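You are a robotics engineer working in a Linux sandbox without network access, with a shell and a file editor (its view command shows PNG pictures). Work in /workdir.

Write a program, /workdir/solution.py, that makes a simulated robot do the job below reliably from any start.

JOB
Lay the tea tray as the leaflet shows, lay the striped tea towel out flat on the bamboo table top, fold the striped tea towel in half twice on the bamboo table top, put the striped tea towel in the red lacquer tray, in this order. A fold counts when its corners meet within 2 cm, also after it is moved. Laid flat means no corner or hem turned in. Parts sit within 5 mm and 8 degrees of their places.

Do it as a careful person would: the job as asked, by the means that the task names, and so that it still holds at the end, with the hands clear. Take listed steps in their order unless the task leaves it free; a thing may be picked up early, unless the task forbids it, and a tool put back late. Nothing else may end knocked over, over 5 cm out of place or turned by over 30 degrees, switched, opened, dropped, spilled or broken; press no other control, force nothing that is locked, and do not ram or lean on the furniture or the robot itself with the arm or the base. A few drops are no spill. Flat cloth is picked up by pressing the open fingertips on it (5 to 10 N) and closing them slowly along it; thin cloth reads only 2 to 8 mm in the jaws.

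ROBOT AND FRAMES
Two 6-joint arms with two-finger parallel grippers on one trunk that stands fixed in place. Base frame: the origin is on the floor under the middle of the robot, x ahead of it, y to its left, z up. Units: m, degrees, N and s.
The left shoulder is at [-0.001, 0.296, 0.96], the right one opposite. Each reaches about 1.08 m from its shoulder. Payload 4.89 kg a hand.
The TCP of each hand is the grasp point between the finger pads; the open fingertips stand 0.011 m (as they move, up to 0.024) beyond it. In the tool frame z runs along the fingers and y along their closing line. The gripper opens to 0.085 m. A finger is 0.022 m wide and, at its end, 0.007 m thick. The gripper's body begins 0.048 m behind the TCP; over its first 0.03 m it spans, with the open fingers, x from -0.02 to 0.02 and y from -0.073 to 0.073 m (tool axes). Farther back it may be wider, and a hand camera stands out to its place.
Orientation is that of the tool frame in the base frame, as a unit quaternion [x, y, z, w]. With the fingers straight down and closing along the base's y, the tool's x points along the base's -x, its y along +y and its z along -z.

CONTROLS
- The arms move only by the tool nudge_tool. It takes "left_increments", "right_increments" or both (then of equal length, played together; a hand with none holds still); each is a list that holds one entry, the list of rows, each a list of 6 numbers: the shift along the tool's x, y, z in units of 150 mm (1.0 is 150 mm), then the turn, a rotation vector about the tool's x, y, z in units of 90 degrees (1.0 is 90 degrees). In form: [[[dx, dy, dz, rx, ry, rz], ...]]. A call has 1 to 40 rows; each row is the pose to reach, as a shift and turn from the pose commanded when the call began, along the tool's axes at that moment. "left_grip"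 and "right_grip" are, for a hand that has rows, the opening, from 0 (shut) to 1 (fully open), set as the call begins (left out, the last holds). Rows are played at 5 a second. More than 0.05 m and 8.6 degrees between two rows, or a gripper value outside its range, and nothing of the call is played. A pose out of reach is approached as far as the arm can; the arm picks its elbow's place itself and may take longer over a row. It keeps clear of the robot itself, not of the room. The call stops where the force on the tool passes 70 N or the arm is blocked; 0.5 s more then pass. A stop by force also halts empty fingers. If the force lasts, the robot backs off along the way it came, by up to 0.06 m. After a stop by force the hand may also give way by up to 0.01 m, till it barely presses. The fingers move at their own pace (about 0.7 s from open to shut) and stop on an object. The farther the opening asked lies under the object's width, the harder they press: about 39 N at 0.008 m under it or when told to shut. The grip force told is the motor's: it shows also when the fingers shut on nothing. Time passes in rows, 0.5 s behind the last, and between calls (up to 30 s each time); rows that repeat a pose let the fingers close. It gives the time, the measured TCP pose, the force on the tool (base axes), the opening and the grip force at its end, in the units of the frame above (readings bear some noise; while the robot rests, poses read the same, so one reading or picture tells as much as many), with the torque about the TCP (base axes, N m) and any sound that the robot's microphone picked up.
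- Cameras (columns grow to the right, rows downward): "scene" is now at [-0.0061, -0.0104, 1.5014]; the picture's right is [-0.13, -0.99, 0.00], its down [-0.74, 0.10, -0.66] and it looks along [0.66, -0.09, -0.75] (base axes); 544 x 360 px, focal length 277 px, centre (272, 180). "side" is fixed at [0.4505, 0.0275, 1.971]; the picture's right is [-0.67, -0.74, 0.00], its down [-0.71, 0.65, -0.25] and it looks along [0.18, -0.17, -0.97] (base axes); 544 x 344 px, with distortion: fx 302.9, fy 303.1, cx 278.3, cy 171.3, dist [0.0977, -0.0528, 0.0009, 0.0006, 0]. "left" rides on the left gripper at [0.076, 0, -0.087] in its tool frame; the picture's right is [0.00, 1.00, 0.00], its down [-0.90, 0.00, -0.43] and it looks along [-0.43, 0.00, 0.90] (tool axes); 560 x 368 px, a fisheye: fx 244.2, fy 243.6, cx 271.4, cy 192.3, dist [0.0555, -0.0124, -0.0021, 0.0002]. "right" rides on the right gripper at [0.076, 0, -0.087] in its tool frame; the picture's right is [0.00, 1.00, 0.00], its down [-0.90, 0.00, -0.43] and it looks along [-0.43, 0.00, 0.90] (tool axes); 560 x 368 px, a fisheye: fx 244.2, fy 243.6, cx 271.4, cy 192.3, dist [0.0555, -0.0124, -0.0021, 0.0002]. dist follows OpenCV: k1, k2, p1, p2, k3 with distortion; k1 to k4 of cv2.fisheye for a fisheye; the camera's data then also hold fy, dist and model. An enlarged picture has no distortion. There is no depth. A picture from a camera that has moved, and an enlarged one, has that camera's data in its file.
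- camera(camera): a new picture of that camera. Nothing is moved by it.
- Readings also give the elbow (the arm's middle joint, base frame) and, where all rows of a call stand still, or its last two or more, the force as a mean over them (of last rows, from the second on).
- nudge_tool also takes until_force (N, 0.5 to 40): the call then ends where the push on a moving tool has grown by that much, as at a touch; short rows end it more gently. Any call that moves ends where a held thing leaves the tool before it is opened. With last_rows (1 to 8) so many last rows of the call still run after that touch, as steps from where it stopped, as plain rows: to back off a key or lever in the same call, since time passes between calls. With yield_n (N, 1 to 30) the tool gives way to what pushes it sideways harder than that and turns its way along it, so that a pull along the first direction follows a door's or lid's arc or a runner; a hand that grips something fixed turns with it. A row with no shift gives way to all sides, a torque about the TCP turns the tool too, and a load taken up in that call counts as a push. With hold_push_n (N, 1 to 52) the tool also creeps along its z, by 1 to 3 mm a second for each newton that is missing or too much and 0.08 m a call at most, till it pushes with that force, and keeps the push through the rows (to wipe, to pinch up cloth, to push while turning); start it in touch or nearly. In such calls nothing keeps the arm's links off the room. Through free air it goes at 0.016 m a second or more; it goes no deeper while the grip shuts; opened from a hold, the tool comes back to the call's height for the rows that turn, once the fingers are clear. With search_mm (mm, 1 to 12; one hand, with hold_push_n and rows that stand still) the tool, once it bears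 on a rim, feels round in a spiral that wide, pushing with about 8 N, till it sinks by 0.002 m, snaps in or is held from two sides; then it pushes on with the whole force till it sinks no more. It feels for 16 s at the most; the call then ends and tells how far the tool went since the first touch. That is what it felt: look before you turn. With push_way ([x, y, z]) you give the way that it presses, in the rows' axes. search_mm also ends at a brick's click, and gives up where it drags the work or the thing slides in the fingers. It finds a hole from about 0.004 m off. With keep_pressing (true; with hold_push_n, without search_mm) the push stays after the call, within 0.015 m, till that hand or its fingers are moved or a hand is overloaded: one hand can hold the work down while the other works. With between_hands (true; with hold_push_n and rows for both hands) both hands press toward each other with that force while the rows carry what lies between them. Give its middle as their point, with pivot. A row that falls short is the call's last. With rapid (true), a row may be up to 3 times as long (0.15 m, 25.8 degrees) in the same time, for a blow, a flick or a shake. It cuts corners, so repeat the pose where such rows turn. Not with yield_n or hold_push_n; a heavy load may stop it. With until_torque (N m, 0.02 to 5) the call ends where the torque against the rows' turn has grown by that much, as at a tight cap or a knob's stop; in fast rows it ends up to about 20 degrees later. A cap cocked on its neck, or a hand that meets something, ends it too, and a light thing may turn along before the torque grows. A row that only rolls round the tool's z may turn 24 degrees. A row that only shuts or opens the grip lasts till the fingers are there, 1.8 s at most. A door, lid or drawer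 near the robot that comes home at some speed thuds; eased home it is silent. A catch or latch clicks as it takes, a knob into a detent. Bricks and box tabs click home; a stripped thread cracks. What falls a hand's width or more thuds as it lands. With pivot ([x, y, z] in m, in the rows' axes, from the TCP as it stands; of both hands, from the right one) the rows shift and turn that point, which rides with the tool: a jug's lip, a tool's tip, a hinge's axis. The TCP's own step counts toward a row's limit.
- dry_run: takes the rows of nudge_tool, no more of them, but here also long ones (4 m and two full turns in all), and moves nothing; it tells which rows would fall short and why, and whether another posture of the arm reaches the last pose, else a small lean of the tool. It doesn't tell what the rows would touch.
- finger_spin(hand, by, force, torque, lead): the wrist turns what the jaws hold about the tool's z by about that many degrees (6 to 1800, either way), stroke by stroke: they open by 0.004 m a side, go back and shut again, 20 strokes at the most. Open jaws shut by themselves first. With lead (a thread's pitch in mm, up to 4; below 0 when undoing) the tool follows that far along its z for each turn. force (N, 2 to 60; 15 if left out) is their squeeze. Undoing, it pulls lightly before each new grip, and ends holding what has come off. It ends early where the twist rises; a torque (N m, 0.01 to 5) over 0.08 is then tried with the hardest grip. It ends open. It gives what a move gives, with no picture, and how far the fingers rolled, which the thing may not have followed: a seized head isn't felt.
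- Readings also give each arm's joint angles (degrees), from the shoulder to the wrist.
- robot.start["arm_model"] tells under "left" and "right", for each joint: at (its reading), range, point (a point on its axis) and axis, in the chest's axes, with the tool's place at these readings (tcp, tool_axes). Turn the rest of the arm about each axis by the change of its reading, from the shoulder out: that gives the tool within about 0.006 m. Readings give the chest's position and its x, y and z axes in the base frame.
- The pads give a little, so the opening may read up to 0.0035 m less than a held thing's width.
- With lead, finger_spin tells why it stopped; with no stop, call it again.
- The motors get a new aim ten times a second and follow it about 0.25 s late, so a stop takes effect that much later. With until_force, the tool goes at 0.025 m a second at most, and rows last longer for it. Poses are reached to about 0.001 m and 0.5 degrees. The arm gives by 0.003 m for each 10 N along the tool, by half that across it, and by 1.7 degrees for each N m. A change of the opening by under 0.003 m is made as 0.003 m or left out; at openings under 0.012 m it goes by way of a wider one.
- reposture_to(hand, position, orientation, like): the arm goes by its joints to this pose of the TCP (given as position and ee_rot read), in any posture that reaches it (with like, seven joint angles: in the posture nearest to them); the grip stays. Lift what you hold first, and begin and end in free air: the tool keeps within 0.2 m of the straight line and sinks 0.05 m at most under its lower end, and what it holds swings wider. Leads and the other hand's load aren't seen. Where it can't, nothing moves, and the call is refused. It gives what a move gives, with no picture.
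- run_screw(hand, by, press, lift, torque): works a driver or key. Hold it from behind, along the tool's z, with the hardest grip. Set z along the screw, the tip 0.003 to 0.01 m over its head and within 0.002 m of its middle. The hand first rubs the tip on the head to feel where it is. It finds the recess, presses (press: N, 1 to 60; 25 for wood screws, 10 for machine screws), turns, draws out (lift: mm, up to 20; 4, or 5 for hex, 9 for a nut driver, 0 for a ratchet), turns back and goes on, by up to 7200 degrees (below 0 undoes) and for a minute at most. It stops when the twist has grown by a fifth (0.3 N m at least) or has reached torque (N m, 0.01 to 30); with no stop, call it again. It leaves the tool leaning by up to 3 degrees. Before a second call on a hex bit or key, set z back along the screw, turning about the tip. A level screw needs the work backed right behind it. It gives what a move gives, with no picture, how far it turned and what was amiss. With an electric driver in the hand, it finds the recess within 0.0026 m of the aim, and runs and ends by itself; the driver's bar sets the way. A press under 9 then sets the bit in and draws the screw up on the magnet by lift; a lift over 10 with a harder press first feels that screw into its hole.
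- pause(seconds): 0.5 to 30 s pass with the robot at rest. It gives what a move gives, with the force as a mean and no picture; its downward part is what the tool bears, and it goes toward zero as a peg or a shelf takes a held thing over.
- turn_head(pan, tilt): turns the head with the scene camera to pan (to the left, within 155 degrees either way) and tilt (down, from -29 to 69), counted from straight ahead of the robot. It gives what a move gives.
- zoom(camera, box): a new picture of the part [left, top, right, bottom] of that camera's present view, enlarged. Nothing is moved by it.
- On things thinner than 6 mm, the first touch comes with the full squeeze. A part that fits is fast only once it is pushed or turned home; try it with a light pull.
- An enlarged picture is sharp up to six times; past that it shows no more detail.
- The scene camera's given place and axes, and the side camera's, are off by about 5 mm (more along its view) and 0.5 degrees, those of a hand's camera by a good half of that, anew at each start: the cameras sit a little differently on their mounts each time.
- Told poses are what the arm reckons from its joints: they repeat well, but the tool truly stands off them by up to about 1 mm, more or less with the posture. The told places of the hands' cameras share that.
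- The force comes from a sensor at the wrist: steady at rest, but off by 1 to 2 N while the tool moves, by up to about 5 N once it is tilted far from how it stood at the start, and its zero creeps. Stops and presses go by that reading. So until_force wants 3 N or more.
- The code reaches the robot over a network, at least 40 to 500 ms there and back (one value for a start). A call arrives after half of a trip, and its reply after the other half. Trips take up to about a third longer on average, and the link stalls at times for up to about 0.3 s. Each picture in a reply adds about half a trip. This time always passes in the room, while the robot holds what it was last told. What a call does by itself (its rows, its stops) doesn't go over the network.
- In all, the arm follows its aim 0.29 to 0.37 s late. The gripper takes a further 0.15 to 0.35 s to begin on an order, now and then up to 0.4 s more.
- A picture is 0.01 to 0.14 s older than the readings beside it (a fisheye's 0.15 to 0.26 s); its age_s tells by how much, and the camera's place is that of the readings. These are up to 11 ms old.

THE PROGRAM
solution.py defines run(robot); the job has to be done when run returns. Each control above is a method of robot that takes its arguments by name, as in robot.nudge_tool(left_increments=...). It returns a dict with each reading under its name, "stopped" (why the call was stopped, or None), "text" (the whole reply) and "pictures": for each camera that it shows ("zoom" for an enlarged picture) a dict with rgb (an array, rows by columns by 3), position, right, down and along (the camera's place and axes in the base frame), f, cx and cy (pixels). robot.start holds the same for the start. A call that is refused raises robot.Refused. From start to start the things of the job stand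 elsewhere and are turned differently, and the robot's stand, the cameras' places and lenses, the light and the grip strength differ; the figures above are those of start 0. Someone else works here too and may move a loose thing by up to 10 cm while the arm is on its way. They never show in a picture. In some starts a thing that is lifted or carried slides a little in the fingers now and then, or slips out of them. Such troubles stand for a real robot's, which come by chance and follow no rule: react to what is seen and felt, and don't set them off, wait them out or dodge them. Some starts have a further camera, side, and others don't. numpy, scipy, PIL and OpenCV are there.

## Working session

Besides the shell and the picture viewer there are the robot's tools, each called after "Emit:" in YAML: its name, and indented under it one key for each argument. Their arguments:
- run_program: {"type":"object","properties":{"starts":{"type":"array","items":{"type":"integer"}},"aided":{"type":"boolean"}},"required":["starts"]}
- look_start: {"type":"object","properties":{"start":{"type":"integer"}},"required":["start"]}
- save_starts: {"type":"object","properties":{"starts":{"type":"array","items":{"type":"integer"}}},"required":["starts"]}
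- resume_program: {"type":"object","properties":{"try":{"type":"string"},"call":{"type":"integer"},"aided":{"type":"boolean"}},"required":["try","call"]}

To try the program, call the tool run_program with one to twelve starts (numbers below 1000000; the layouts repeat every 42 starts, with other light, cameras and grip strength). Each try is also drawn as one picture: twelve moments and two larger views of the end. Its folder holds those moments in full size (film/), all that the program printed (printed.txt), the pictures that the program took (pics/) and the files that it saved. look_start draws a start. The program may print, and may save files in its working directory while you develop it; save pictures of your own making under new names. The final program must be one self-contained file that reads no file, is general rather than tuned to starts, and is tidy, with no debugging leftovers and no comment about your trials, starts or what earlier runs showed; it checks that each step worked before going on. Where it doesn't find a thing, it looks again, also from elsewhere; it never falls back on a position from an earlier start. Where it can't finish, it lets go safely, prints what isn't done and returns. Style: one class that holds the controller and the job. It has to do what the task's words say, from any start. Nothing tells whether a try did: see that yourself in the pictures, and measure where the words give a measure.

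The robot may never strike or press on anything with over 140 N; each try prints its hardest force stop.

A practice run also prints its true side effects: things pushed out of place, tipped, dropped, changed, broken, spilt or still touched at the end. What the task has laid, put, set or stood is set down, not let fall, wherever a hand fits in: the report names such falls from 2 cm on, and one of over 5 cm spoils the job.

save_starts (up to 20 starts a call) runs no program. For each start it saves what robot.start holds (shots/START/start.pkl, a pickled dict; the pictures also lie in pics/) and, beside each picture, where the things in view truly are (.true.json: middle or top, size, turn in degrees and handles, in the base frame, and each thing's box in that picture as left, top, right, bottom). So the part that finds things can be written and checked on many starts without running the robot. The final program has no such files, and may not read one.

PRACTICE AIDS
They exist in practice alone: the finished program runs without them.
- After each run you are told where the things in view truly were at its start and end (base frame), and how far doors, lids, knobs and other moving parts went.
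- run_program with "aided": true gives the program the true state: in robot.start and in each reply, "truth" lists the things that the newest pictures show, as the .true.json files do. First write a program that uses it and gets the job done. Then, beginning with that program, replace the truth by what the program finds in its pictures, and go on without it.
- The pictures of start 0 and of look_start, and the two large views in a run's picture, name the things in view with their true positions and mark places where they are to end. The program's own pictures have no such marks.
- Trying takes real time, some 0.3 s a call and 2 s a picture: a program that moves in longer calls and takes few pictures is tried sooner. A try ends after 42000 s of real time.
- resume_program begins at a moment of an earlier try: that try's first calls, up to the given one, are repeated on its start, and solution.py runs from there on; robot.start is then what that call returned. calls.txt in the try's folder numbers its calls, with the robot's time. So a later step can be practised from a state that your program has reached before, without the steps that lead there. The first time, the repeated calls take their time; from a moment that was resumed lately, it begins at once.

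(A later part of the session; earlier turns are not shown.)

```bash
cd /workdir; cat src/60_cloth.py
```

```text
    # ---------------------------------------------------------------- handling cloth

    def rest(self, hand):
        spot = vec(self.front + 0.05, self.wall + 0.54 + 0.35 * SIDE[hand], 1.0)
        if norm(self.tip(hand) - spot) > 0.03:
            self.travel({hand: self.leaned(hand, spot)})

    def look_down(self, centre, height, radius):
        """An enlarged picture of a spot on the table, from the right camera that high over it."""
        self.rest("left")
        spot = vec(centre[0] + 0.076 - 0.1 * height, centre[1], TABLE + height - 0.1)
        self.travel({"right": self.leaned("right", spot)}, TABLE + 0.11, grip=OPEN)
        return self.look("right", vec(centre, TABLE), radius)

    def survey(self):
        """The towel as it lies; if it isn't on the free strip, it is sought round about."""
        for x, y in ((0.2, 0.03), (0.25, 0.22), (0.3, -0.15), (0.1, 0.1)):
            centre = vec(self.front + x, self.lane + y)
            view = towel_view(self.look_down(centre, 0.47, 0.31), centre, 0.31, self.front, self.back)
            if covered(view) > 0.08:
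                return view
        raise RuntimeError("the towel was not found")

    def find_red_tray(self):
        """Finds the red tray, and the middle of the free strip between it and the tea tray."""
        for x, y in ((0.22, 0.68), (0.15, 0.66), (0.3, 0.68), (0.22, 0.6)):
            centre = vec(self.front + x, self.wall + y)
            found = find_red_tray(self.look_down(centre, 0.45, 0.31), centre)
            if found:
                middle, turn = self.red_tray = found
                self.lane = (self.tray[1] + TRAY_HALF[0] + middle[1] - np.abs(towards(90 - turn)) @ RED_TRAY / 2) / 2
                return found
        raise RuntimeError("the red tray was not found")

    def obstacles(self):
        """How high things stand that the fingers must keep off; beyond the table's edge they can't press."""
        points = map_points()
        rim = np.abs(depth_in(self.red_tray, points) - 0.003) < 0.003
        low = np.maximum(RED_RIM * rim, 0.004 * (points[..., 0] < self.front - 0.012))
        return widened(np.maximum(self.fixtures(), TABLE + low), 0.007)

    def pinch_pose(self, hand, spot, ridge, yaw=0.0, tilt=0.0, opening=PINCH, askew=0):
        """The pose that pinches up a ridge with that heading, as near to a yaw and a tilt as can be, or None."""
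        ground, yaw = self.obstacles(), yaw + wrap(ridge - yaw, 180)
        swept = np.vstack([hand_hull(width) for width in np.linspace(0, opening, 3)])
        changes = [(turn, more) for turn in range(-askew, askew + 1, 15) for more in range(-40, 41, 10)
                   if abs(tilt + more) < 46 and abs(yaw + turn) < 170]
        for turn, more in sorted(changes, key=lambda change: np.hypot(1.5 * change[0], change[1])):
            lean = towards(yaw + turn) * (tilt + more)
            place = spot + towards(ridge) * 0.012 * abs(turn) / 45 + 0.008 * unit(lean)
            p = tip_pose(vec(place, TABLE + 0.002), yaw + turn, lean, opening)
            hull = p[:3] + swept @ axes(p).T
            if ((hull[:, 2] > map_height(ground, hull)).all() and self.possible(hand, above(p, 0.03), opening)
                    and self.posture(hand, above(p, 0.03))[2] < CRAMPED):
                return p
        return None

    def corner_pose(self, hand, tip, along, inward, yaw):
        """The pose that pinches a ridge along one hem of a corner, or else in some other way."""
        for ridge, across in ((along, inward), (inward, along)):
            p = self.pinch_pose(hand, tip + 0.018 * ridge + 0.03 * across, heading(ridge), yaw)
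            if p is not None:
                return p
        return self.end_pose(hand, tip, unit(along + inward), yaw)

    def end_pose(self, hand, tip, inward, yaw):
        """The pose that gathers up an end of the towel, whatever its shape."""
        return self.pinch_pose(hand, tip + 0.028 * inward, heading(inward), yaw, 10, askew=45)

    def can_take(self, poses):
        return all(p is not None for p in poses.values()) and self.gap_between(poses) > 0.015

    def hover(self, poses, opening):
        if any(p is None for p in poses.values()):
            raise RuntimeError("the towel lies where the fingers can't get at it")
        self.travel({h: above(p, 0.03) for h, p in poses.items()}, TABLE + 0.1, grip=opening)

    def press(self, poses, force, **how):
        self.move({h: [above(p, 0.002)] for h, p in poses.items()}, speed=0.05)
        self.set_grip(poses, None, hold=6, hold_push_n=force, **how)

    def lift_off(self, hands, by=0.05 * Z, speed=0.1):
        self.move({h: [self.in_reach(h, self.shifted(h, by))] for h in hands}, speed)

    def ease_off(self, hands):
        """Lifts fingertips that have pressed on cloth, slowly, so that it doesn't cling to them."""
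        self.lift_off(hands, 0.014 * Z, speed=0.007)
        self.lift_off(hands, 0.03 * Z)

    def let_go(self, hands):
        self.set_grip(hands, 0.05, hold=4)
        self.lift_off(hands)

    def pinch(self, poses, opening=PINCH):
        """Presses the open fingertips on the cloth, shuts them along it and lifts it a little.
        A hand that gets none tries again; if one loses it, it is laid back."""
        self.hover(poses, opening)
        empty = poses
        for _ in range(2):
            self.press(empty, 8)
            self.set_grip(empty, 0, hold=5, hold_push_n=8)
            empty = {h: p for h, p in empty.items() if h not in self.holding()}
            if not empty:
                self.lift_off(poses, speed=0.12)
                break
            self.move({h: [above(p, 0.012)] for h, p in empty.items()}, speed=0.05, hold=1)
            self.set_grip(empty, opening, hold=3)
        if set(poses) <= set(self.holding()):
            return
        self.move({h: [above(p, 0.012)] for h, p in poses.items()}, speed=0.05, hold=1)
        self.let_go(poses)
        raise RuntimeError("the fingers got no hold of the towel")

    def holding(self):
        return [h for h in HANDS if 0.0008 < self.opening(h) < 0.018]

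    def carry(self, paths, speed=0.2, **how):
        stopped = self.move(paths, speed, **how)
        if set(paths) - set(self.holding()):
            raise RuntimeError("the towel has left the fingers")
        if stopped and "until_force" not in how:
            raise RuntimeError(f"the towel was held up ({stopped})")

    def side_by_side(self, track, span, yaws):
        return {h: [self.leaned(h, spot + SIDE[h] * span / 2 * Y, yaws[h], opening=0) for spot in track] for h in HANDS}

    def hang_taut(self, spot, longest, yaws):
        """Lifts the towel between both hands and draws it taut; tells how far apart they then are."""
        apart = self.tip("left") - self.tip("right")
        span = np.clip(norm(apart), 0.14, longest) - 0.015
        halfway = (apart + span * Y) / 2
        bulge = pose((span * unit(halfway) - halfway) / 2)
        self.carry({h: [(self.at(h) + end) / 2 + SIDE[h] * bulge, end]
                    for h, (end,) in self.side_by_side([spot], span, yaws).items()}, hold=2)
        self.carry(self.side_by_side([spot], longest, yaws), speed=0.008 + (longest - span) / 25, until_force=3.5)
        return self.tip("left")[1] - self.tip("right")[1] - 0.005

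    def put_towel_down(self):
        """Lays whatever hangs in the fingers in a streak on the free strip, and lets go."""
        hands = self.holding()
        if not hands:
            return
        for hand in set(HANDS) - set(hands):
            self.let_go([hand])
            self.rest(hand)
        middle = np.mean([self.tip(h) for h in hands], axis=0)
        depth = min(0.26, 0.71 - self.front) if "left" in hands else 0.26
        streak = -vec(depth, STREAK[hands[0]] if len(hands) == 1 else 0, 0)
        end = vec(self.front + 0.11, self.lane + 0.56 * streak[1], TABLE + 0.015)
        track = laying_track(end, unit(streak), norm(streak), 0)
        lifted = [vec(spot[:2], TABLE + (0.48 if len(hands) == 1 else 0.35)) for spot in (middle, track[0])]
        self.move({h: [self.leaned(h, spot + (self.tip(h) - middle) * (1, 1, 0), self.at(h)[3], opening=0)
                       for spot in (*lifted, *track)] for h in hands}, speed=0.15)
        self.let_go(hands)

    def recover(self, trouble):
        """Frees the hands after a step has failed, and looks for the red tray unless the towel hides it."""
        print(f"Taking the towel anew: {trouble}.")
        self.put_towel_down()
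        with contextlib.suppress(RuntimeError):
            self.find_red_tray()

    # ---------------------------------------------------------------- spreading the towel

    def spread_towel(self, lying):
        """Looks at the towel and works on it, again and again till it lies flat; gives its corners."""
        done, allowed = [lying], STANDING
        for _ in range(30):
            view = self.survey()
            sheet = lies_as(view, TOWEL, 0.012, 0.035)
            gaps = np.zeros(4) if sheet is None else corner_gaps(view, sheet)
            curled = np.flatnonzero(gaps > (max(0.0077, 0.0005 * len(done)) if done[-1] == "stroked" else CURLED))
            standing = sheet is not None and self.corner_height(sheet[1]) > allowed
            if sheet is not None and len(curled) == 0 and not standing:
                return sheet
            allowed += 0.006 * standing
            try:
                if done[-1] == "doubled":
                    self.put_leaflet_back(view)
                if len(curled) and done[-1] != "stroked" and not standing:
                    done.append("stroked")
                    for k in curled:
                        self.stroke_out(sheet, k, 0.022 + 2 * gaps[k])
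                else:
                    done.append(self.open_further(view, done, turn_over=sheet is not None))
            except RuntimeError as trouble:
                done.append("shaken")
                self.recover(trouble)
        raise RuntimeError("the towel would not lie flat")

    def corner_height(self, corner):
        """How high the far right corner stands; seen from low over the towel, it then seems to jut out."""
        yaw = -65
        spot = vec(corner - 0.075 * towards(yaw), TABLE + 0.045)
        self.travel({"right": self.leaned("right", spot, yaw, 35 * towards(yaw))}, TABLE + 0.11, grip=OPEN)
        return height_of_tip(self.look("right", vec(corner, TABLE), 0.06), corner, self.back)

    def put_leaflet_back(self, view):
        """If the towel has dragged the leaflet into the free strip, pushes its foot back to where it stood."""
        paper = view["points"][view["paper"] & (view["points"][..., 1] > self.lane - 0.13)]
        if paper[:, 0].min(initial=np.inf) > self.back - 0.025:
            return
        foot = paper[paper[:, 0].argmin()]
        start, end = (self.leaned("right", vec(x, foot[1] - 0.025, TABLE + 0.006), opening=0)
                      for x in (foot[0] - 0.03, self.back - 0.008))
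        self.hover({"right": start}, 0)
        self.go("right", start, end, until_force=8)
        self.lift_off(["right"], 0.04 * (Z - X))

    def open_further(self, view, done, turn_over):
        """Takes the towel by the best hold that it offers and lays it anew; tells how it was laid.
        The edge that trailed last is the cleanest; taken by its near edge, the towel is drawn in face down."""
        drawn = done[-1] == "drawn"
        ends = edge_ends(view, -X if drawn or turn_over else X) if lies_open(view) else None
        whole = ends and norm(ends["left"][0] - ends["right"][0]) > TOWEL[1] - (0.05 if drawn else 0.025)
        if whole and drawn:
            self.lay_flat(self.take_edge(ends))
            return "flat"
        if whole and done[-5:].count("flat") < 2:
            yaws = self.take_edge(ends)
        else:
            yaws = done[-1] == "doubled" and self.take_short_edge(view)
        if yaws:
            self.draw_over_edge(yaws)
            return "drawn"
        if done[-1] == "doubled":
            ends_free = covered(view) > 0.56 and done[-2] != "doubled"
        else:
            ends_free = (done[-1] in ("heaped", "drawn") or done[-4:] == 2 * ["shaken", "trailed"]
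                         or extent(view) > (0.38 if done[-1] == "folded" else 0.34))
        if ends_free and self.take_ends(view, slant=(0, 0.15, -0.15)[done.count("doubled") % 3]):
            self.lay_doubled()
            return "doubled"
        trailed = done[-1] in ("doubled", "shaken")
        if trailed:
            self.take_outermost(view, 45 if done[-1] == "shaken" else 90 * (-1) ** len(done), 0.01)
        else:
            self.take_top_layer(view)
        self.put_towel_down()
        return "trailed" if trailed else "shaken"

    def take_outermost(self, view, way, inset):
        """Pinches the towel with one hand, as far out toward a heading as can be, that far inside its outline."""
        depth = VIEW_STEP * ndimage.distance_transform_edt(view["towel"])
        cloth = view["points"][depth > min(inset, 0.8 * depth.max())][:, :2]
        for spot in cloth[np.argsort(-cloth @ towards(way))][::150]:
            hand = "left" if spot[1] > self.lane + (0.23 if spot[0] < self.front + 0.15 else 0.15) else "right"
            p = self.pinch_pose(hand, spot, way, askew=90)
            if p is not None:
                self.rest(OTHER[hand])
                self.pinch({hand: p})
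                return hand
        raise RuntimeError("the towel lies where it can't be pinched")

    def take_top_layer(self, view):
        """Pinches one layer alone if it can, so that the folds fall open when it is lifted."""
        for way in (135, 45, -45) if covered(view) > 0.4 else (45, 135, -45):
            if self.holding():
                self.let_go(self.holding())
            if self.opening(self.take_outermost(view, way, 0.035)) < 0.0028:
                return

    def take_ends(self, view, slant):
        """Pinches two ends of the towel that lie far apart, whatever its shape; tells whether it could.
        The slant favours one diagonal, so that a hem that was caught doubled hangs free the next time."""
        line, own = outline(view)
        line = line[own & (line[:, 0] > self.front + 0.015)]
        if len(line) == 0:
            return False
        pairs = [{h: end_of(view, line, SIDE[h] * towards(way)) for h in HANDS} for way in range(30, 166, 15)]
        spans = np.array([ends["left"][0] - ends["right"][0] for ends in pairs])
        for k in np.argsort(slant * spans[:, 0] - norm(spans), kind="stable"):
            turn = wrap(heading(spans[k]) - 90)
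            poses = {h: self.end_pose(h, *pairs[k][h], np.clip(turn - 75 * SIDE[h], -100, 100)) for h in HANDS}
            if abs(turn) < 95 and self.can_take(poses):
                self.pinch(poses)
                return True
        return False

    def lay_doubled(self):
        """Lays the towel down doubled along the line between the hands, so that a corner trails."""
        yaws, depth = {h: -90 * SIDE[h] for h in HANDS}, TOWEL.prod() / norm(TOWEL)
< truncated lines 284-297 >
... tip, inward, along, yaws[hand]),
                     OTHER[hand]: self.end_pose(OTHER[hand], *end, yaws[OTHER[hand]])}
            if abs(turn) < 110 and self.can_take(poses):
                self.pinch(poses)
                return {h: np.clip(p[3] + turn, -140, 140) for h, p in poses.items()}
        return None

    def take_edge(self, ends):
        """Pinches both corners of an edge; gives the hands' yaws that square it up."""
        poses = {h: self.corner_pose(h, *end, -89 * SIDE[h]) for h, end in ends.items()}
        self.pinch(poses)
        return {h: poses[h][3] + wrap(-90 * SIDE[h] - heading(end[1])) for h, end in ends.items()}

    def draw_over_edge(self, yaws):
        """Lets the towel hang in front of the table and draws it in over the edge, which smooths it."""
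        edge = vec(self.front, self.lane, TABLE)
        span = self.hang_taut(edge + (0.1, 0, 0.37), TOWEL[1] - 0.03, yaws)
        track = edge + [(-0.05, 0, 0.36), (-0.05, 0, 0.15), (0.06, 0, 0.04), (0.2, 0, 0.025), (0.345, 0, 0.015)]
        self.carry(self.side_by_side(track, span, yaws), speed=0.15)
        self.let_go(HANDS)

    def lay_flat(self, yaws):
        """Lays the towel out toward the robot, lets the held hem unroll over the table's edge and slides it in."""
        edge = vec(self.front, self.lane, TABLE)
        track = [*laying_track(edge + (0.04, 0, 0.02), -X, 0.3, 0.04), edge + (-0.008, 0, 0.018)]
        span = self.hang_taut(edge + (0.25, 0, 0.36), TOWEL[1] - 0.03, yaws)
        self.carry(self.side_by_side([track[0] + 0.03 * Z], span, yaws), speed=0.12, hold=3)
        self.carry(self.side_by_side(track, span, yaws), speed=0.15, hold=1)
        self.let_go(HANDS)
        poses = {h: self.leaned(h, edge + (0.34, 0.11 * SIDE[h], 0.001), -60 * SIDE[h], opening=0) - pose(0.09 * X)
                 for h in HANDS}
        self.hover(poses, 0)
        self.press(poses, 5)
        room = min(0.08, self.back - self.front - 0.318)
        self.move({h: [self.shifted(h, room * X)] for h in HANDS}, speed=0.05, hold=2, hold_push_n=5)
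        self.ease_off(HANDS)

    def stroke_out(self, sheet, k, length, folded=False):
        """Strokes a corner outward with the shut fingertips, while the other hand holds the towel down."""
        hand, other = HANDS if k > 1 else HANDS[::-1]
        top, inset, lean = (TABLE + 0.0045, 0.04, 15) if folded else (TABLE + 0.001, 0.06, 0)
        outward = unit(unit(sheet[k] - sheet[k - 1]) + unit(sheet[k] - sheet[k - 3]))
        corner = self.leaned(hand, vec(sheet[k], top + 0.0035), wrap(heading(outward) + 90, 180), opening=0)
        start, end = (corner - pose(vec(inside * outward, 0)) for inside in (length, 0.006))
        pin = self.leaned(other, vec(sheet[k - 2] + inset * outward, top), -60 * SIDE[other], lean * outward, 0)
        self.hover({hand: start, other: pin}, 0)
        self.press({other: pin}, 7, keep_pressing=True)
        self.go(hand, start, speed=0.04, hold=2)
        self.go(hand, end, speed=0.02, hold=1)
        self.set_grip([hand], None, hold=6, hold_push_n=6)
        self.ease_off(HANDS)

    # ---------------------------------------------------------------- folding the towel

    def first_fold(self, sheet):
        """Pinches the towel at both ends of its middle line and lifts it till the halves hang together.
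        They are drawn in over the table's edge, behind fingertips that lean like a brush."""
        ends = {"left": sheet[2:].mean(0) + (0.003, 0), "right": sheet[:2].mean(0) + (0.0025, 0)}
        ridge = unit(ends["left"] - ends["right"])
        self.pinch({h: self.pinch_pose(h, ends[h] - 0.02 * SIDE[h] * ridge, heading(ridge), -90 * SIDE[h], 0, CREASE)
                    for h in HANDS}, CREASE)
        span, edge = norm(self.tip("left") - self.tip("right")) - 0.001, vec(self.front, self.lane, TABLE)
        track = ((0.18, 0.19, 0), (-0.06, 0.2, 0), (-0.06, 0.08, 0), (0.04, 0.035, 10), (0.12, 0.02, 25), (0.2, 0.006, BRUSH))
        paths = {h: [self.leaned(h, edge + (x, SIDE[h] * span / 2, z), -90 * SIDE[h], -lean * X[:2], 0)
                     for x, z, lean in track] for h in HANDS}
        self.carry({h: path[:2] for h, path in paths.items()}, speed=0.12, hold=3)
        self.carry({h: path[2:] for h, path in paths.items()}, speed=0.1)
        self.slip_off(HANDS, 0.03 * (Z + X))
        return self.folded(HALVED)

    def slide(self, spot, yaw, track):
        """Presses open fingertips on the towel at a spot, and leads them through places and turns.
        They hold it best when they stand upright."""
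        track = np.vstack([vec(spot, 0), track])
        for hand, tilt in (("left", 0), ("right", 0), ("left", 10), ("left", 20)):
            path = [tip_pose(vec(x, y, TABLE + 0.005), yaw + turn, tilt * towards(yaw + turn), OPEN)
                    for x, y, turn in track]
            if all(self.possible(hand, above(p, 0.03)) for p in path):
                break
        self.rest(OTHER[hand])
        self.hover({hand: path[0]}, OPEN)
        self.press({hand: path[0]}, 9)
        sunk = self.at(hand)[2] - path[0][2]
        self.go(hand, *(above(p, sunk) for p in path[1:]), speed=0.05, turn=25, hold=1, hold_push_n=9)
        self.ease_off([hand])

    def turn_to_edge(self, sheet, size, sense, side):
        """Gives the folded towel a quarter turn, and slides it till its near end juts over the table's edge.
        Yields its corners when it lies so; if that end is missed, it is slid there anew."""
        turn = 90 + 92 * sense - heading(sheet[2:].sum(0) - sheet[:2].sum(0))
        lengths = norm(sheet[[2, 3]] - sheet[[1, 0]])[::-sense, None]
        track = ((0.16, self.lane, 0.33), (0.18, self.lane, 0.67), (0.17, side, 1))
        self.slide(sheet.mean(0), -25 - 45 * sense, [(self.front + x, y, share * turn) for x, y, share in track])
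        sheet = self.folded(size, slack=0.03, blunt=0.016)
        for tolerance in (0.005, 0.007, 0.01, 0.013):
            end, turn = sheet[[0, 3]].mean(0), -heading(sheet[1] + sheet[2] - sheet[0] - sheet[3])
            self.slide(end + 0.07 * towards(-turn), -turn, [(self.front + 0.069 - JUT, side, turn)])
            sheet = self.jutting(size, lengths)
            if np.abs(sheet[[0, 3], 0] + JUT - self.front).max() < tolerance:
                yield sheet
                sheet = self.jutting(size, lengths)
        raise RuntimeError("the towel's end could not be taken at the table's edge")

    def jutting(self, size, lengths):
        """The towel's corners at the table's edge. The near ones droop, so they are reckoned from the far ones."""
        sheet = self.folded(size, slack=0.04, blunt=0.04)
        sheet[[0, 3]] = sheet[[1, 2]] + lengths * unit(sheet[0] + sheet[3] - sheet[1] - sheet[2])
        return sheet

    def scoop_poses(self, hand, widest, side, best, leaning, lower=-1):
        """The poses that lead the lower finger down beside a jutting corner, under it, and up with it."""
        for lean, way in [(leaning - less, best - SIDE[hand] * off) for less in (0, 5) for off in range(0, 19, 2)]:
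            # A hand that has to lean over the table keeps its knuckle above it.
            poses, deepest = [], -0.01 if abs(way) > 92 else -np.inf
            for inside, height, share in SCOOPING:
                spot, opening = vec(self.front, side - inside * SIDE[hand], TABLE + max(height, deepest)), share * widest
                p = pose(spot, way + 90 * lower, lean * towards(way))
                p = p - pose(axes(p) @ (0, lower * opening / 2, fingertip(opening)))
                hull = p[:3] + hand_hull(opening) @ axes(p).T
                lowest = hull[hull[:, 2] < TABLE + 0.003]
                poses.append(p + pose((self.front - 0.002 - lowest[:, 0].max()) * X))
            if all(self.possible(hand, p, PINCH) for p in [above(poses[0], 0.06), *poses]):
                return poses
        raise RuntimeError(f"the {hand} hand can't reach under the towel's end")

    def scoop(self, corners, widest):
        """Takes jutting corners by their faces, and tells whether it got them all.
        One hand shuts before the other, which might else draw the cloth out of it."""
        poses = {h: self.scoop_poses(h, widest, *how) for h, how in corners.items()}
        self.travel({h: way[0] for h, way in poses.items()}, TABLE + 0.1, grip=widest)
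        for hands, stage in [(poses, k) for k in range(1, 6)] + [([h], k) for h in poses for k in (6, 7)]:
            step, share = {h: [poses[h][stage]] for h in hands}, SCOOPING[stage][2]
            # Cloth that settles between the closing fingers may stop a move once.
            if all(self.move(step, 0.05, grip=share * widest, hold=1 if share else 3) for _ in range(2)):
                raise RuntimeError("a hand was stopped at the table's edge")
        if set(poses) <= set(self.holding()):
            return True
        self.move({h: [way[3], way[0]] for h, way in poses.items()}, 0.03, grip=widest)
        return False

    def second_fold(self, sheet, skew):
        """Takes one end of the towel by its corners and turns it over like a page, then smooths the loose corners.
        The skew is how much longer one diagonal of the flat towel was; the outermost corner is then another one."""
        for sheet in self.turn_to_edge(sheet, HALVED[::-1], -1, self.lane + 0.04):
            corners = {"left": sheet[3] - (0, 0.006), "right": sheet[0]}
            if self.scoop({h: (corner[1], *SCOOP[h]) for h, corner in corners.items()}, 0.066):
                break
        half, paths = (self.tip("left")[1] - self.tip("right")[1]) / 2 - 0.001, {}
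        for hand, (way, lean) in SCOOP.items():
            start = self.tip(hand) - 0.003 * SIDE[hand] * Y
            end = vec(sheet[1:3].mean(0) + SIDE[hand] * half * unit(sheet[2] - sheet[1]), TABLE + 0.006)
            end[:2] += corners[hand][0] - start[0] + 0.006 + 0.45 * skew, -0.0025
            held, last = vec(way - 90, lean * towards(way)), vec(TURNED[hand], 0, -BRUSH * SIDE[hand])
            paths[hand] = [self.leaned(hand, start + share * (end - start) + (0, -SIDE[hand] * slack, height), yaw, lean, 0)
                           for share, height, rolled, slack, flatter in PAGE
                           for yaw, *lean in [held + rolled * (last - held) - flatter * SIDE[hand] * Z]]
        self.carry(paths, speed=0.1, hold=1)
        self.set_grip(HANDS, 0.02, hold=4)
        self.move({h: [self.shifted(h, (0, 0.032 * SIDE[h], 0.008))] for h in HANDS}, speed=0.05)
        self.stroke_out(self.folded(QUARTERED[::-1], blunt=(0.013, 0.016, 0.025, 0.013)), 2, 0.052, folded=True)
        return self.folded(QUARTERED[::-1], blunt=(0.013, 0.016, 0.013, 0.013))

    def slip_off(self, hands, by):
        """Opens the fingers just enough to leave a fold lying, and draws them away."""
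        self.move({h: [self.shifted(h, 0.007 * Z)] for h in hands}, speed=0.01, grip=0.022, hold=4)
        self.lift_off(hands, by, speed=0.06)

    def folded(self, size, **tolerances):
        sheet = lies_as(self.survey(), size, **tolerances)
        if sheet is None:
            raise RuntimeError("the fold came out uneven")
        return sheet

    def put_in_tray(self, sheet):
        """Takes the folded towel where its corners meet and draws it low over the rim, so that it never hangs.
        It trails like a cart, and so comes square in the tray at the end of a pull along the diagonal."""
        for sheet in self.turn_to_edge(sheet, QUARTERED, 1, self.lane):
            self.find_red_tray()
            self.rest("right")
            if self.scoop({"left": (sheet[3, 1], -45, 40, 1)}, OPEN):
                break
        middle, turn = self.red_tray
        yaw, goal = self.at("left")[3], vec(middle, TABLE) + rot(Z, turn) @ (0.05, 0.068, 0.013)
        spots, swings = min((trailing_track(self.tip("left"), goal, turn + way) for way in range(38, 58, 2)),
                            key=lambda track: abs(track[1][-1] - turn + 87))
        path = [self.leaned("left", spot, yaw + swing, BRUSH * towards(yaw + swing - 90), 0)
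                for spot, swing in zip(spots, swings)]
        self.carry({"left": path}, speed=0.06, turn=25, hold=1)
        self.slip_off(["left"], vec(0.025 * towards(turn + 45), 0.035))
        self.settle_in_tray()

    def settle_in_tray(self):
        """Sees that the towel lies folded within the tray, and slides it to the middle if it hangs over the rim."""
        for _ in range(3):
            middle = self.red_tray[0]
            pic = self.look_down(middle - (0, 0.08), 0.45, 0.25)
            view = towel_view(pic, middle, 0.2, self.front, height=RED_FLOOR + 0.004)
            sheet = lies_as(view, QUARTERED[::-1], blunt=(0.013, 0.016, 0.0085, 0.013), over=(0.007, 0.012))
            if sheet is None:
                break
            middle, turn = self.red_tray = find_red_tray(pic, middle) or self.find_red_tray()
            if depth_in(self.red_tray, sheet).min() > -0.003:
                return
            spin = turn + 90 - heading(sheet[2:].sum(0) - sheet[:2].sum(0))
            self.slide(sheet.mean(0), 0, [vec(middle + 0.008 * unit(middle - sheet.mean(0)), spin)])
        raise RuntimeError("the towel came to lie untidily in the tray")

    # ---------------------------------------------------------------- the job

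    def put_towel_away(self):
        self.find_red_tray()
        for lying in ["heaped"] + 9 * ["folded"]:
            try:
                flat = self.spread_towel(lying)
                skew = norm(flat[0] - flat[2]) - norm(flat[1] - flat[3])
                return self.put_in_tray(self.second_fold(self.first_fold(flat), skew))
            except RuntimeError as trouble:
                self.recover(trouble)
            if self.now["time_s"] > PATIENCE:
                break
        raise RuntimeError("the towel would not stay neatly folded")

    def work(self):
        """Does the steps in their order; where one can't be finished, lets go and says what isn't done."""
        steps = (("finding the table and the tea tray", self.find_workplace, self.put_part_down),
                 ("laying the tea tray", self.lay_tea_tray, self.put_part_down),
                 ("spreading and folding the towel into the red tray", self.put_towel_away, self.put_towel_down),
                 ("seeing that the tea tray is still laid", self.lay_tea_tray, self.put_part_down))
        troubles = (RuntimeError, self.robot.Refused)
        for number, (_, step, let_go) in enumerate(steps):
            try:
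                step()
            except troubles as trouble:
                print(f"Stopped, as {trouble}. Not done: {'; '.join(name for name, _, _ in steps[number:])}.")
                with contextlib.suppress(*troubles):
                    let_go()
                break
        for hand in HANDS if self.tray is not None else ():
            with contextlib.suppress(*troubles):
                self.rest(hand)
```

```bash
cd /workdir; sed -n 280,300p src/60_cloth.py; cat src/00_head.py src/10_geom.py src/40_ctrl.py
```

```text
    def lay_doubled(self):
        """Lays the towel down doubled along the line between the hands, so that a corner trails."""
        yaws, depth = {h: -90 * SIDE[h] for h in HANDS}, TOWEL.prod() / norm(TOWEL)
        track = laying_track(vec(self.front + 0.07, self.lane, TABLE + 0.015), -X, depth, 0.05)
        span = self.hang_taut(track[0] + (-0.08, 0.06, 0.07), norm(TOWEL) - 0.05, yaws)
        # A wide span passes left of the tea tray, and ends right of a red tray that stands near the edge.
        back = np.interp(self.red_tray[0][0] - self.front, (0.22, 0.26), (2, 1))
        aside = max(span / 2 - 0.16, 0) * (1 - back * LAYING ** 2)
        self.carry(self.side_by_side(track + np.outer(aside, Y), span, yaws), speed=0.15)
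        self.let_go(HANDS)

    def take_short_edge(self, view):
        """Pinches a corner and the far end of its short edge; gives the yaws that square it up, or None."""
        for hand, tip, along, inward, end in short_edges(view):
            turn = wrap(-90 * SIDE[hand] - heading(along))
            yaws = {h: np.clip(-45 * SIDE[h] - turn, -70, 70) for h in HANDS}
            poses = {hand: self.corner_pose(hand, tip, inward, along, yaws[hand]),
                     OTHER[hand]: self.end_pose(OTHER[hand], *end, yaws[OTHER[hand]])}
            if abs(turn) < 110 and self.can_take(poses):
                self.pinch(poses)
"""Lay the tea tray, then spread the tea towel, fold it twice and put it in the red tray."""
import contextlib

import cv2
import numpy as np
from scipy import ndimage, optimize
from scipy.spatial.transform import Rotation

X, Y, Z = np.eye(3)
HANDS = ("left", "right")
OTHER = {"left": "right", "right": "left"}
SIDE = {"left": 1, "right": -1}
OPEN = 0.085
JOINT_MARGINS = np.array([(3, -3), (3, -3), (18, -5.5), (3, -3), (3, -3), (3, -3)])
TABLE = 0.74
LINK_RADII = np.array([0.07, 0.063, 0.055, 0.05])
WALL_MARGIN = 0.012
# The wrist has to stay ahead of this x or above this z, or it meets the trunk.
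TRUNK = (0.25, 0.865)
SHOULDER_ROOM = 0.35
# A colour channel is overexposed above this value.
GLARE = 245

# The tea set. The tray's axes: x along its length toward the cups, y to the left of that.
TRAY_HALF, TRAY_TOP, RECESS_FLOOR = np.array([0.1125, 0.07]), 0.023, 0.018
RECESSES = np.array([(-0.0565, 0.0), (0.0495, -0.026), (0.018, 0.0335), (0.0805, 0.0335)])
RECESS_RADII = (0.0268, 0.0165, 0.0165, 0.0165)
# ring: radius and height of the edge that a part is measured by; grip: width and height of the place
# where it is held; low: how far down on it the fingers come; play: the room it has in its seat.
PARTS = {
    "teapot": {"radius": 0.033, "height": 0.055, "ring": (0.0204, 0.055), "grip": (0.066, 0.030),
               "low": 0.013, "play": 0.004},
    "lid": {"radius": 0.0245, "height": 0.028, "ring": (0.0248, 0.007), "grip": (0.0146, 0.025),
            "low": 0.015, "play": 0.002},
    "cup": {"radius": 0.025, "height": 0.033, "ring": (0.0252, 0.033), "grip": (0.049, 0.032),
            "low": 0.013, "play": 0.003},
}
# Spout and handle as chains of balls: distance from the pot's axis, height, radius.
SPOUT = np.array([(32, 24, 6.5), (47, 30, 5.2), (56, 50, 3.5)]) / 1000
HANDLE = np.array([(-30, 41, 3.7), (-46, 44, 3.7), (-54, 39, 3.7), (-55, 28, 3.7),
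                   (-50, 21, 3.7), (-33, 18, 3.7)]) / 1000
LID_SEAT = 0.048
# The leaflet's order: each part with its recess and its height over the table.
PLACES = (("teapot", 0, RECESS_FLOOR), ("lid", 0, RECESS_FLOOR + LID_SEAT),
          ("cup", 1, RECESS_FLOOR), ("cup", 2, RECESS_FLOOR), ("cup", 3, RECESS_FLOOR))
MAP_STEP = 0.0025
TRAVEL = TABLE + 0.15
GRIP_PLAY = 0.015
HOVER = 0.016
LEFT_REST = np.array([0.5, 0.25, 1.05, 0, 0, 0])

# The towel: length and width, and the openings that pinch it up and that start a fold.
TOWEL = np.array([0.355, 0.298])
HALVED, QUARTERED = TOWEL / (2, 1), TOWEL / 2
PINCH, CREASE = 0.042, 0.035
# With the elbow bent more than this, fingertips that shut along the table chatter hard against it.
CRAMPED = 144
# The gap that a curl leaves at each corner; the far ones show less of it.
CURLED = np.array([0.0052, 0.0034, 0.0034, 0.0052])
# The far right corner ends on top of the pile; if it stands higher than this, the towel is turned over.
STANDING = 0.0025
# How far an end juts over the table's edge; heading and lean of the fingers that take it; their yaw once it is turned.
JUT, SCOOP, TURNED = 0.025, {"left": (-86, 40), "right": (87, 45)}, {"left": -5, "right": -163}
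# The way of a finger under that end: how far inside the corner, how high over the table, how open the jaws are.
SCOOPING = ((-0.008, 0, 1), (-0.008, -0.033, 1), (0.023, -0.033, 1), (0.023, -0.006, 1),
            (0.021, -0.004, 0.7), (0.02, -0.002, 0.42), (0.019, 0.001, 0.2), (0.02, 0.005, 0))
# The way of an end that is turned over: its share of the towel's length, its height, its share of the roll,
# how far each hand gives way to the other and how much more it leans, since a taut or twisted hem throws a pleat.
PAGE = ((0.06, 0.045, 0.1, 0.002, 12), (0.3, 0.1, 0.4, 0.004, 25), (0.5, 0.115, 0.55, 0.005, 27),
        (0.7, 0.09, 0.7, 0.004, 25), (0.95, 0.025, 0.95, 0.003, 5), (1, 0, 1, 0.001, 0))
# The folded towel, drawn by a corner, swings about a point this far behind the fingers.
TRAILING = 0.125
# How far to the right each hand goes while it lays the towel down alone.
STREAK = {"left": 0.15, "right": 0.29}
VIEW_STEP = 0.0015
# After so many seconds the towel isn't begun anew.
PATIENCE = 3600
RED_TRAY, RED_FLOOR, RED_RIM = np.array([0.245, 0.215]), 0.004, 0.018
# The stages of the way along which cloth is laid out, and the fingers' lean at its end.
LAYING, BRUSH = np.array([0, 0.1, 0.25, 0.45, 0.65, 0.85, 1]), 35


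def vec(*parts):
    return np.hstack(parts).astype(float)


def norm(v):
    return np.linalg.norm(v, axis=-1)


def unit(v):
    return np.asarray(v, float) / max(norm(v), 1e-9)


def heading(v):
    return np.degrees(np.arctan2(v[1], v[0]))


def towards(degrees):
    return np.stack([np.cos(np.radians(degrees)), np.sin(np.radians(degrees))], -1)


def wrap(degrees, period=360.0):
    return (degrees + period / 2) % period - period / 2


def rot(axis, degrees):
    return cv2.Rodrigues(unit(axis) * np.radians(degrees))[0]


def rotvec(R):
    return Rotation.from_matrix(R).as_rotvec()


def pose(position, yaw=0.0, lean=(0.0, 0.0)):
    """A hand's pose: TCP, turn about the vertical, and the level way (degrees) the fingertips swing."""
    return vec(position, yaw, lean)


def above(p, height):
    return p + vec(height * Z, 0, 0, 0)


def axes(p):
    """The tool's axes at a pose."""
    swing = cv2.Rodrigues(np.radians([p[5], -p[4], 0.0]))[0]
    return swing @ rot(Z, p[3]) @ np.diag([-1.0, 1.0, -1.0])


def pose_of(position, R):
    lean = unit(R[:2, 2]) * np.degrees(np.arccos(np.clip(-R[2, 2], -1, 1)))
    turn = axes(pose(position, 0.0, lean)).T @ R
    return pose(position, -heading(turn[:2, 0]), lean)


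def arm_chain(model, chest):
    """The moving joints of an arm, in the base frame."""
    keep = [i for i, a in enumerate(model["axis"]) if norm(a) > 0.5]
    return {"keep": keep, "at": np.array(model["at"])[keep], "range": np.array(model["range"])[keep],
            "point": np.array(model["point"])[keep] + chest, "axis": [unit(model["axis"][i]) for i in keep],
            "tcp": np.array(model["tcp"]) + chest, "axes": np.array(model["tool_axes"]).T}


def forward(arm, joints):
    """TCP, tool axes, joint points and joint axes of an arm."""
    R, t, points, ways = np.eye(3), np.zeros(3), [], []
    for p, a, angle in zip(arm["point"], arm["axis"], np.radians(joints - arm["at"])):
        points.append(R @ p + t)
        ways.append(R @ a)
        turn = cv2.Rodrigues(a * angle)[0]
        t, R = t + R @ (p - turn @ p), R @ turn
    return R @ arm["tcp"] + t, R @ arm["axes"], np.array(points), np.array(ways)


def inverse(arm, p, joints):
    """Joint angles for a pose, well inside their ranges and near the given ones, or None."""
    R, (low, high) = axes(p), (arm["range"] + JOINT_MARGINS).T
    for _ in range(30):
        tcp, now, points, ways = forward(arm, joints)
        error = vec(p[:3] - tcp, 0.3 * cv2.Rodrigues(R @ now.T)[0].ravel())
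        if norm(error) < 5e-4:
            return joints
        J = np.vstack([np.cross(ways, tcp - points).T, 0.3 * ways.T])
        step = np.degrees(np.linalg.solve(J.T @ J + 1e-4 * np.eye(6), J.T @ error))
        joints = np.clip(joints + step * min(1, 30 / np.abs(step).max()), low, high)
    return None


def fingertip(opening):
    """How far the fingertips stand beyond the TCP."""
    return np.sqrt(0.055 ** 2 - (opening / 2 - 0.006) ** 2) - 0.030


def tip_pose(spot, yaw, lean, opening):
    """The pose at which the fingertips have their lowest edge at a spot."""
    p = pose(spot, yaw, lean)
    R = axes(p)
    p[:3] += np.abs(R[2, :2]) @ (0.011, opening / 2 + 0.007) * Z - fingertip(opening) * R[:, 2]
    return p


def laying_track(end, way, length, drag):
    """Fingertip places that lay hanging cloth out behind them, so that its hem trails from the first touch."""
    height = np.array([1.02, 0.95, 0.83, 0.62, 0.36, 0.1, 0]) * length
    return end + np.outer((LAYING - 1) * (length + drag), way) + np.outer(height, Z)


def trailing_track(start, goal, last):
    """Fingertip places that draw the folded towel by its near left corner over a rim, to arrive with a heading;
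    and how far the towel has swung round at each of them."""
    way = vec(towards(last), 0)
    knots = [start, start + (0.03, 0.055, 0.01), np.maximum(goal - 0.24 * way, start + (0.03, 0.075, 0.027)),
             goal - 0.07 * way + 0.022 * Z, goal]
    spots = np.vstack([np.linspace(a, b, 7)[1:] for a, b in zip(knots, knots[1:])])
    axle, swings = start[:2] + TRAILING * towards(-40), []
    for spot in spots[:, :2]:
        axle = spot + TRAILING * unit(axle - spot)
        swings.append(wrap(heading(axle - spot) + 40))
    return spots, swings


def finger_sections(opening):
    """Cross-sections (z, half width, inner y, outer y) of a finger, from its tip back."""
    tip, y = fingertip(opening), opening / 2
    return [(tip, 0.011, y, y + 0.007), (tip - 0.037, 0.0135, y, y + 0.017),
            (tip - 0.05, 0.018, y, y + 0.03), (-0.078, 0.02, 0.035, 0.073)]


def hand_hull(opening):
    """Points on the outside of the gripper and its camera, in the tool's axes."""
    sections = np.array(finger_sections(opening))
    sections = np.vstack([np.linspace(a, b, 4) for a, b in zip(sections, sections[1:])])
    fingers = [(a * x, side * y, z) for z, x, *ys in sections for y in ys for a in (-1, 0, 1) for side in (-1, 1)]
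    body = [(*0.04 * towards(a), z) for a in range(0, 360, 45) for z in (-0.08, -0.12)]
    camera = [(0.076 + x, y, -0.095 + z) for x in (-0.02, 0.03) for y in (-0.025, 0, 0.025) for z in (-0.025, 0.02)]
    return np.array(fingers + body + camera)


def arm_balls(arm, joints):
    """The forearm and the wrist as balls: rows of x, y, z and radius."""
    tcp, R, points, _ = forward(arm, joints)
    chain = [*points[2:5], tcp - 0.242 * R[:, 2], tcp - 0.12 * R[:, 2]]
    balls = np.vstack([np.linspace(a + 0.02 * unit(a - b), b, 10) for a, b in zip(chain, chain[1:])])
    return np.c_[balls, np.full(len(balls), 0.05)]


class TeaJob:
    """The controller and the job. A step that can't be done raises RuntimeError."""

    def __init__(self, robot):
        self.robot = robot
        self.first = self.now = robot.start
        chest = np.array(robot.start["chest position"])
        self.arm = {h: arm_chain(robot.start["arm_model"][h], chest) for h in HANDS}
        self.mount = {h: np.zeros(6) for h in HANDS}
        self.wall = None
        self.front = None
        self.back = None
        self.tray = None
        self.seated = {}
        self.red_tray = None
        self.lane = None

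    # ---------------------------------------------------------------- moving

    def call(self, name, **arguments):
        reply = getattr(self.robot, name)(**arguments)
        if "left_position" in reply:
            self.now = reply
        return reply

    def frame(self, hand):
        return np.array(self.now[hand + "_position"]), Rotation.from_quat(self.now[hand + "_ee_rot"]).as_matrix()

    def at(self, hand):
        return pose_of(*self.frame(hand))

    def tip(self, hand):
        tcp, R = self.frame(hand)
        return tcp + fingertip(self.opening(hand)) * R[:, 2]

    def opening(self, hand):
        return self.now[hand + "_gripper_width"]

    def joints(self, hand):
        return np.array(self.now[hand + "_joint angles"])[self.arm[hand]["keep"]]

    def posture(self, hand, p):
        """The joint angles at a pose; None if it is out of reach."""
        arm = self.arm[hand]
        seed = arm["at"].copy()
        seed[-1] += np.sign(arm["axis"][-1][2]) * (p[3] - pose_of(arm["tcp"], arm["axes"])[3])
        return inverse(arm, p, seed)

    def gap_between(self, poses):
        """How far the two arms stay from each other at their poses."""
        a, b = (np.vstack([arm_balls(self.arm[h], self.posture(h, p)),
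                           np.pad(p[:3] + hand_hull(PINCH) @ axes(p).T, ((0, 0), (0, 1)))]) for h, p in poses.items())
        return (norm(a[:, None, :3] - b[:, :3]) - a[:, 3:] - b[:, 3]).min()

    def wall_room(self, hand, p, opening=OPEN):
        """How far arm and hand stay from the wall at a pose; None if it is out of reach."""
        arm, joints = self.arm[hand], self.posture(hand, p)
        if joints is None:
            return None
        if self.wall is None:
            return np.inf
        points = forward(arm, joints)[2]
        if (points[4, ::2] < TRUNK).all() or norm(points[4] - self.arm[OTHER[hand]]["point"][0]) < SHOULDER_ROOM:
            return None
        return min((points[2:, 1] - LINK_RADII).min(), (p[:3] + hand_hull(opening) @ axes(p).T)[:, 1].min()) - self.wall

    def possible(self, hand, p, opening=OPEN, margin=WALL_MARGIN):
        room = self.wall_room(hand, p, opening)
        return room is not None and room >= margin

    def leaned(self, hand, spot, yaw=0.0, lean=(0.0, 0.0), opening=OPEN):
        """A pose with the fingertips at a spot, leaning as little more as reach and wall require."""
        outward = unit(spot[:2] - self.arm[hand]["point"][0][:2])
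        more = [d * way for d in range(5, 61, 5) for way in (outward, -Y[:2], unit(outward - Y[:2]), -outward)]
        for extra in [np.zeros(2)] + more:
            p = tip_pose(spot, yaw, lean + extra, opening)
            if self.possible(hand, p, opening):
                return p
        raise RuntimeError(f"the {hand} hand can't reach {np.round(spot, 2)}")

    def move(self, paths, speed=0.22, turn=38.0, grip=None, hold=0, **options):
        """Leads one or both hands through lists of poses; tells why they were stopped, or None."""
        knots = {h: np.vstack([self.at(h), path]) for h, path in paths.items()}
        seconds = 1e-3
        for k in knots.values():
            d = np.diff(k, axis=0)
            swing = np.hypot(d[:, 3], norm(d[:, 4:])) + 0.3 * np.minimum(np.abs(d[:, 3]), norm(d[:, 4:]))
            seconds = np.maximum(seconds, np.maximum(norm(d[:, :3]) / speed, swing / turn))
        times = vec(0, np.cumsum(seconds))
        count = int(np.ceil(times[-1] * 5))
        steps = np.ones(1) if times[-1] < 0.1 else vec(0.5, np.ones(count - 1), 0.5)
        moments = np.cumsum(vec(steps, np.zeros(hold))) / steps.sum() * times[-1]
        rows = {h: np.stack([np.interp(moments, times, c) for c in k.T], 1) for h, k in knots.items()}
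        return self.play(rows, grip, **options)

    def play(self, rows, grip=None, **options):
        for hand, poses in rows.items():
            limit = min(0.002, (self.wall_room(hand, self.at(hand), self.opening(hand)) or 0) - 0.002)
            rooms = [self.wall_room(hand, p, self.opening(hand)) for p in poses[::-3]]
            if any(room is not None and room < limit for room in rooms):
                raise RuntimeError(f"the {hand} arm's way leads into the wall")
        count = len(next(iter(rows.values())))
        for part in np.array_split(np.arange(count), int(np.ceil(count / 40))):
            arguments = dict(options)
            for hand, poses in rows.items():
                tcp, R = self.frame(hand)
                arguments[hand + "_increments"] = [[
                    vec((p[:3] - tcp) @ R / 0.15, rotvec(R.T @ axes(p)) / (np.pi / 2)).tolist() for p in poses[part]]]
                if grip is not None:
                    arguments[hand + "_grip"] = float(np.clip(grip / OPEN, 0, 1))
            stopped = self.call("nudge_tool", **arguments)["stopped"]
            if stopped:
                return stopped
            if not options and any(norm((self.at(h) - poses[part[-1]])[:3]) > 0.025 for h, poses in rows.items()):
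                return "out of reach"
        return None

    def go(self, hand, *path, **how):
        return self.move({hand: path}, **how)

    def shifted(self, hand, by):
        return self.at(hand) + vec(by, 0, 0, 0)

    def set_grip(self, hands, opening, **how):
        return self.move({h: [self.at(h)] for h in hands}, grip=opening, **how)

    # ---------------------------------------------------------------- looking

    def look(self, hand, at=None, radius=None):
        """A picture from a hand's camera; with a point and a radius, an enlarged one of that spot."""
        tcp, R = self.frame(hand)
        if at is None:
            pic = self.call("camera", camera=hand)["pictures"][hand]
        else:
            pic = self.call("zoom", camera=hand, box=self.zoom_box(hand, at, radius))["pictures"]["zoom"]
        pic = remounted(pic, self.mount[hand])
        ahead = [b for b in self.arm_blocks(OTHER[hand]) if ((b - pic["position"]) @ pic["along"]).min() > 0.02]
        pic["mask"] = unhidden(pic, [*(tcp + finger_blocks(self.opening(hand)) @ R.T), *ahead])
        pic["tone"] = toned(pic["rgb"], pic["mask"])
        return pic

    def arm_blocks(self, hand):
        tcp, R = self.frame(hand)
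        hull = hand_hull(self.opening(hand))
        ball = [vec(np.cos(up) * towards(a), np.sin(up)) for a in range(0, 360, 45) for up in (-1, 0, 1)]
        return [*(tcp + finger_blocks(self.opening(hand)) @ R.T), tcp + hull[hull[:, 2] < -0.069] @ R.T,
                *(b[:3] + 1.1 * b[3] * np.array(ball) for b in arm_balls(self.arm[hand], self.joints(hand)))]

    def zoom_box(self, hand, at, radius):
        first, (tcp, R) = self.first, self.frame(hand)
        wide = first["pictures"][hand]
        spot = first[hand + "_position"] + Rotation.from_quat(first[hand + "_ee_rot"]).apply((at - tcp) @ R)
        size = np.array(wide["rgb"].shape[1::-1])
        half = np.clip(wide["f"] * np.arctan(radius / norm(spot - wide["position"])), 35, size[1] / 2)
        middle = np.clip(project(wide, spot), half, size - half)
        return [int(v) for v in vec(middle - half, middle + half)]
```

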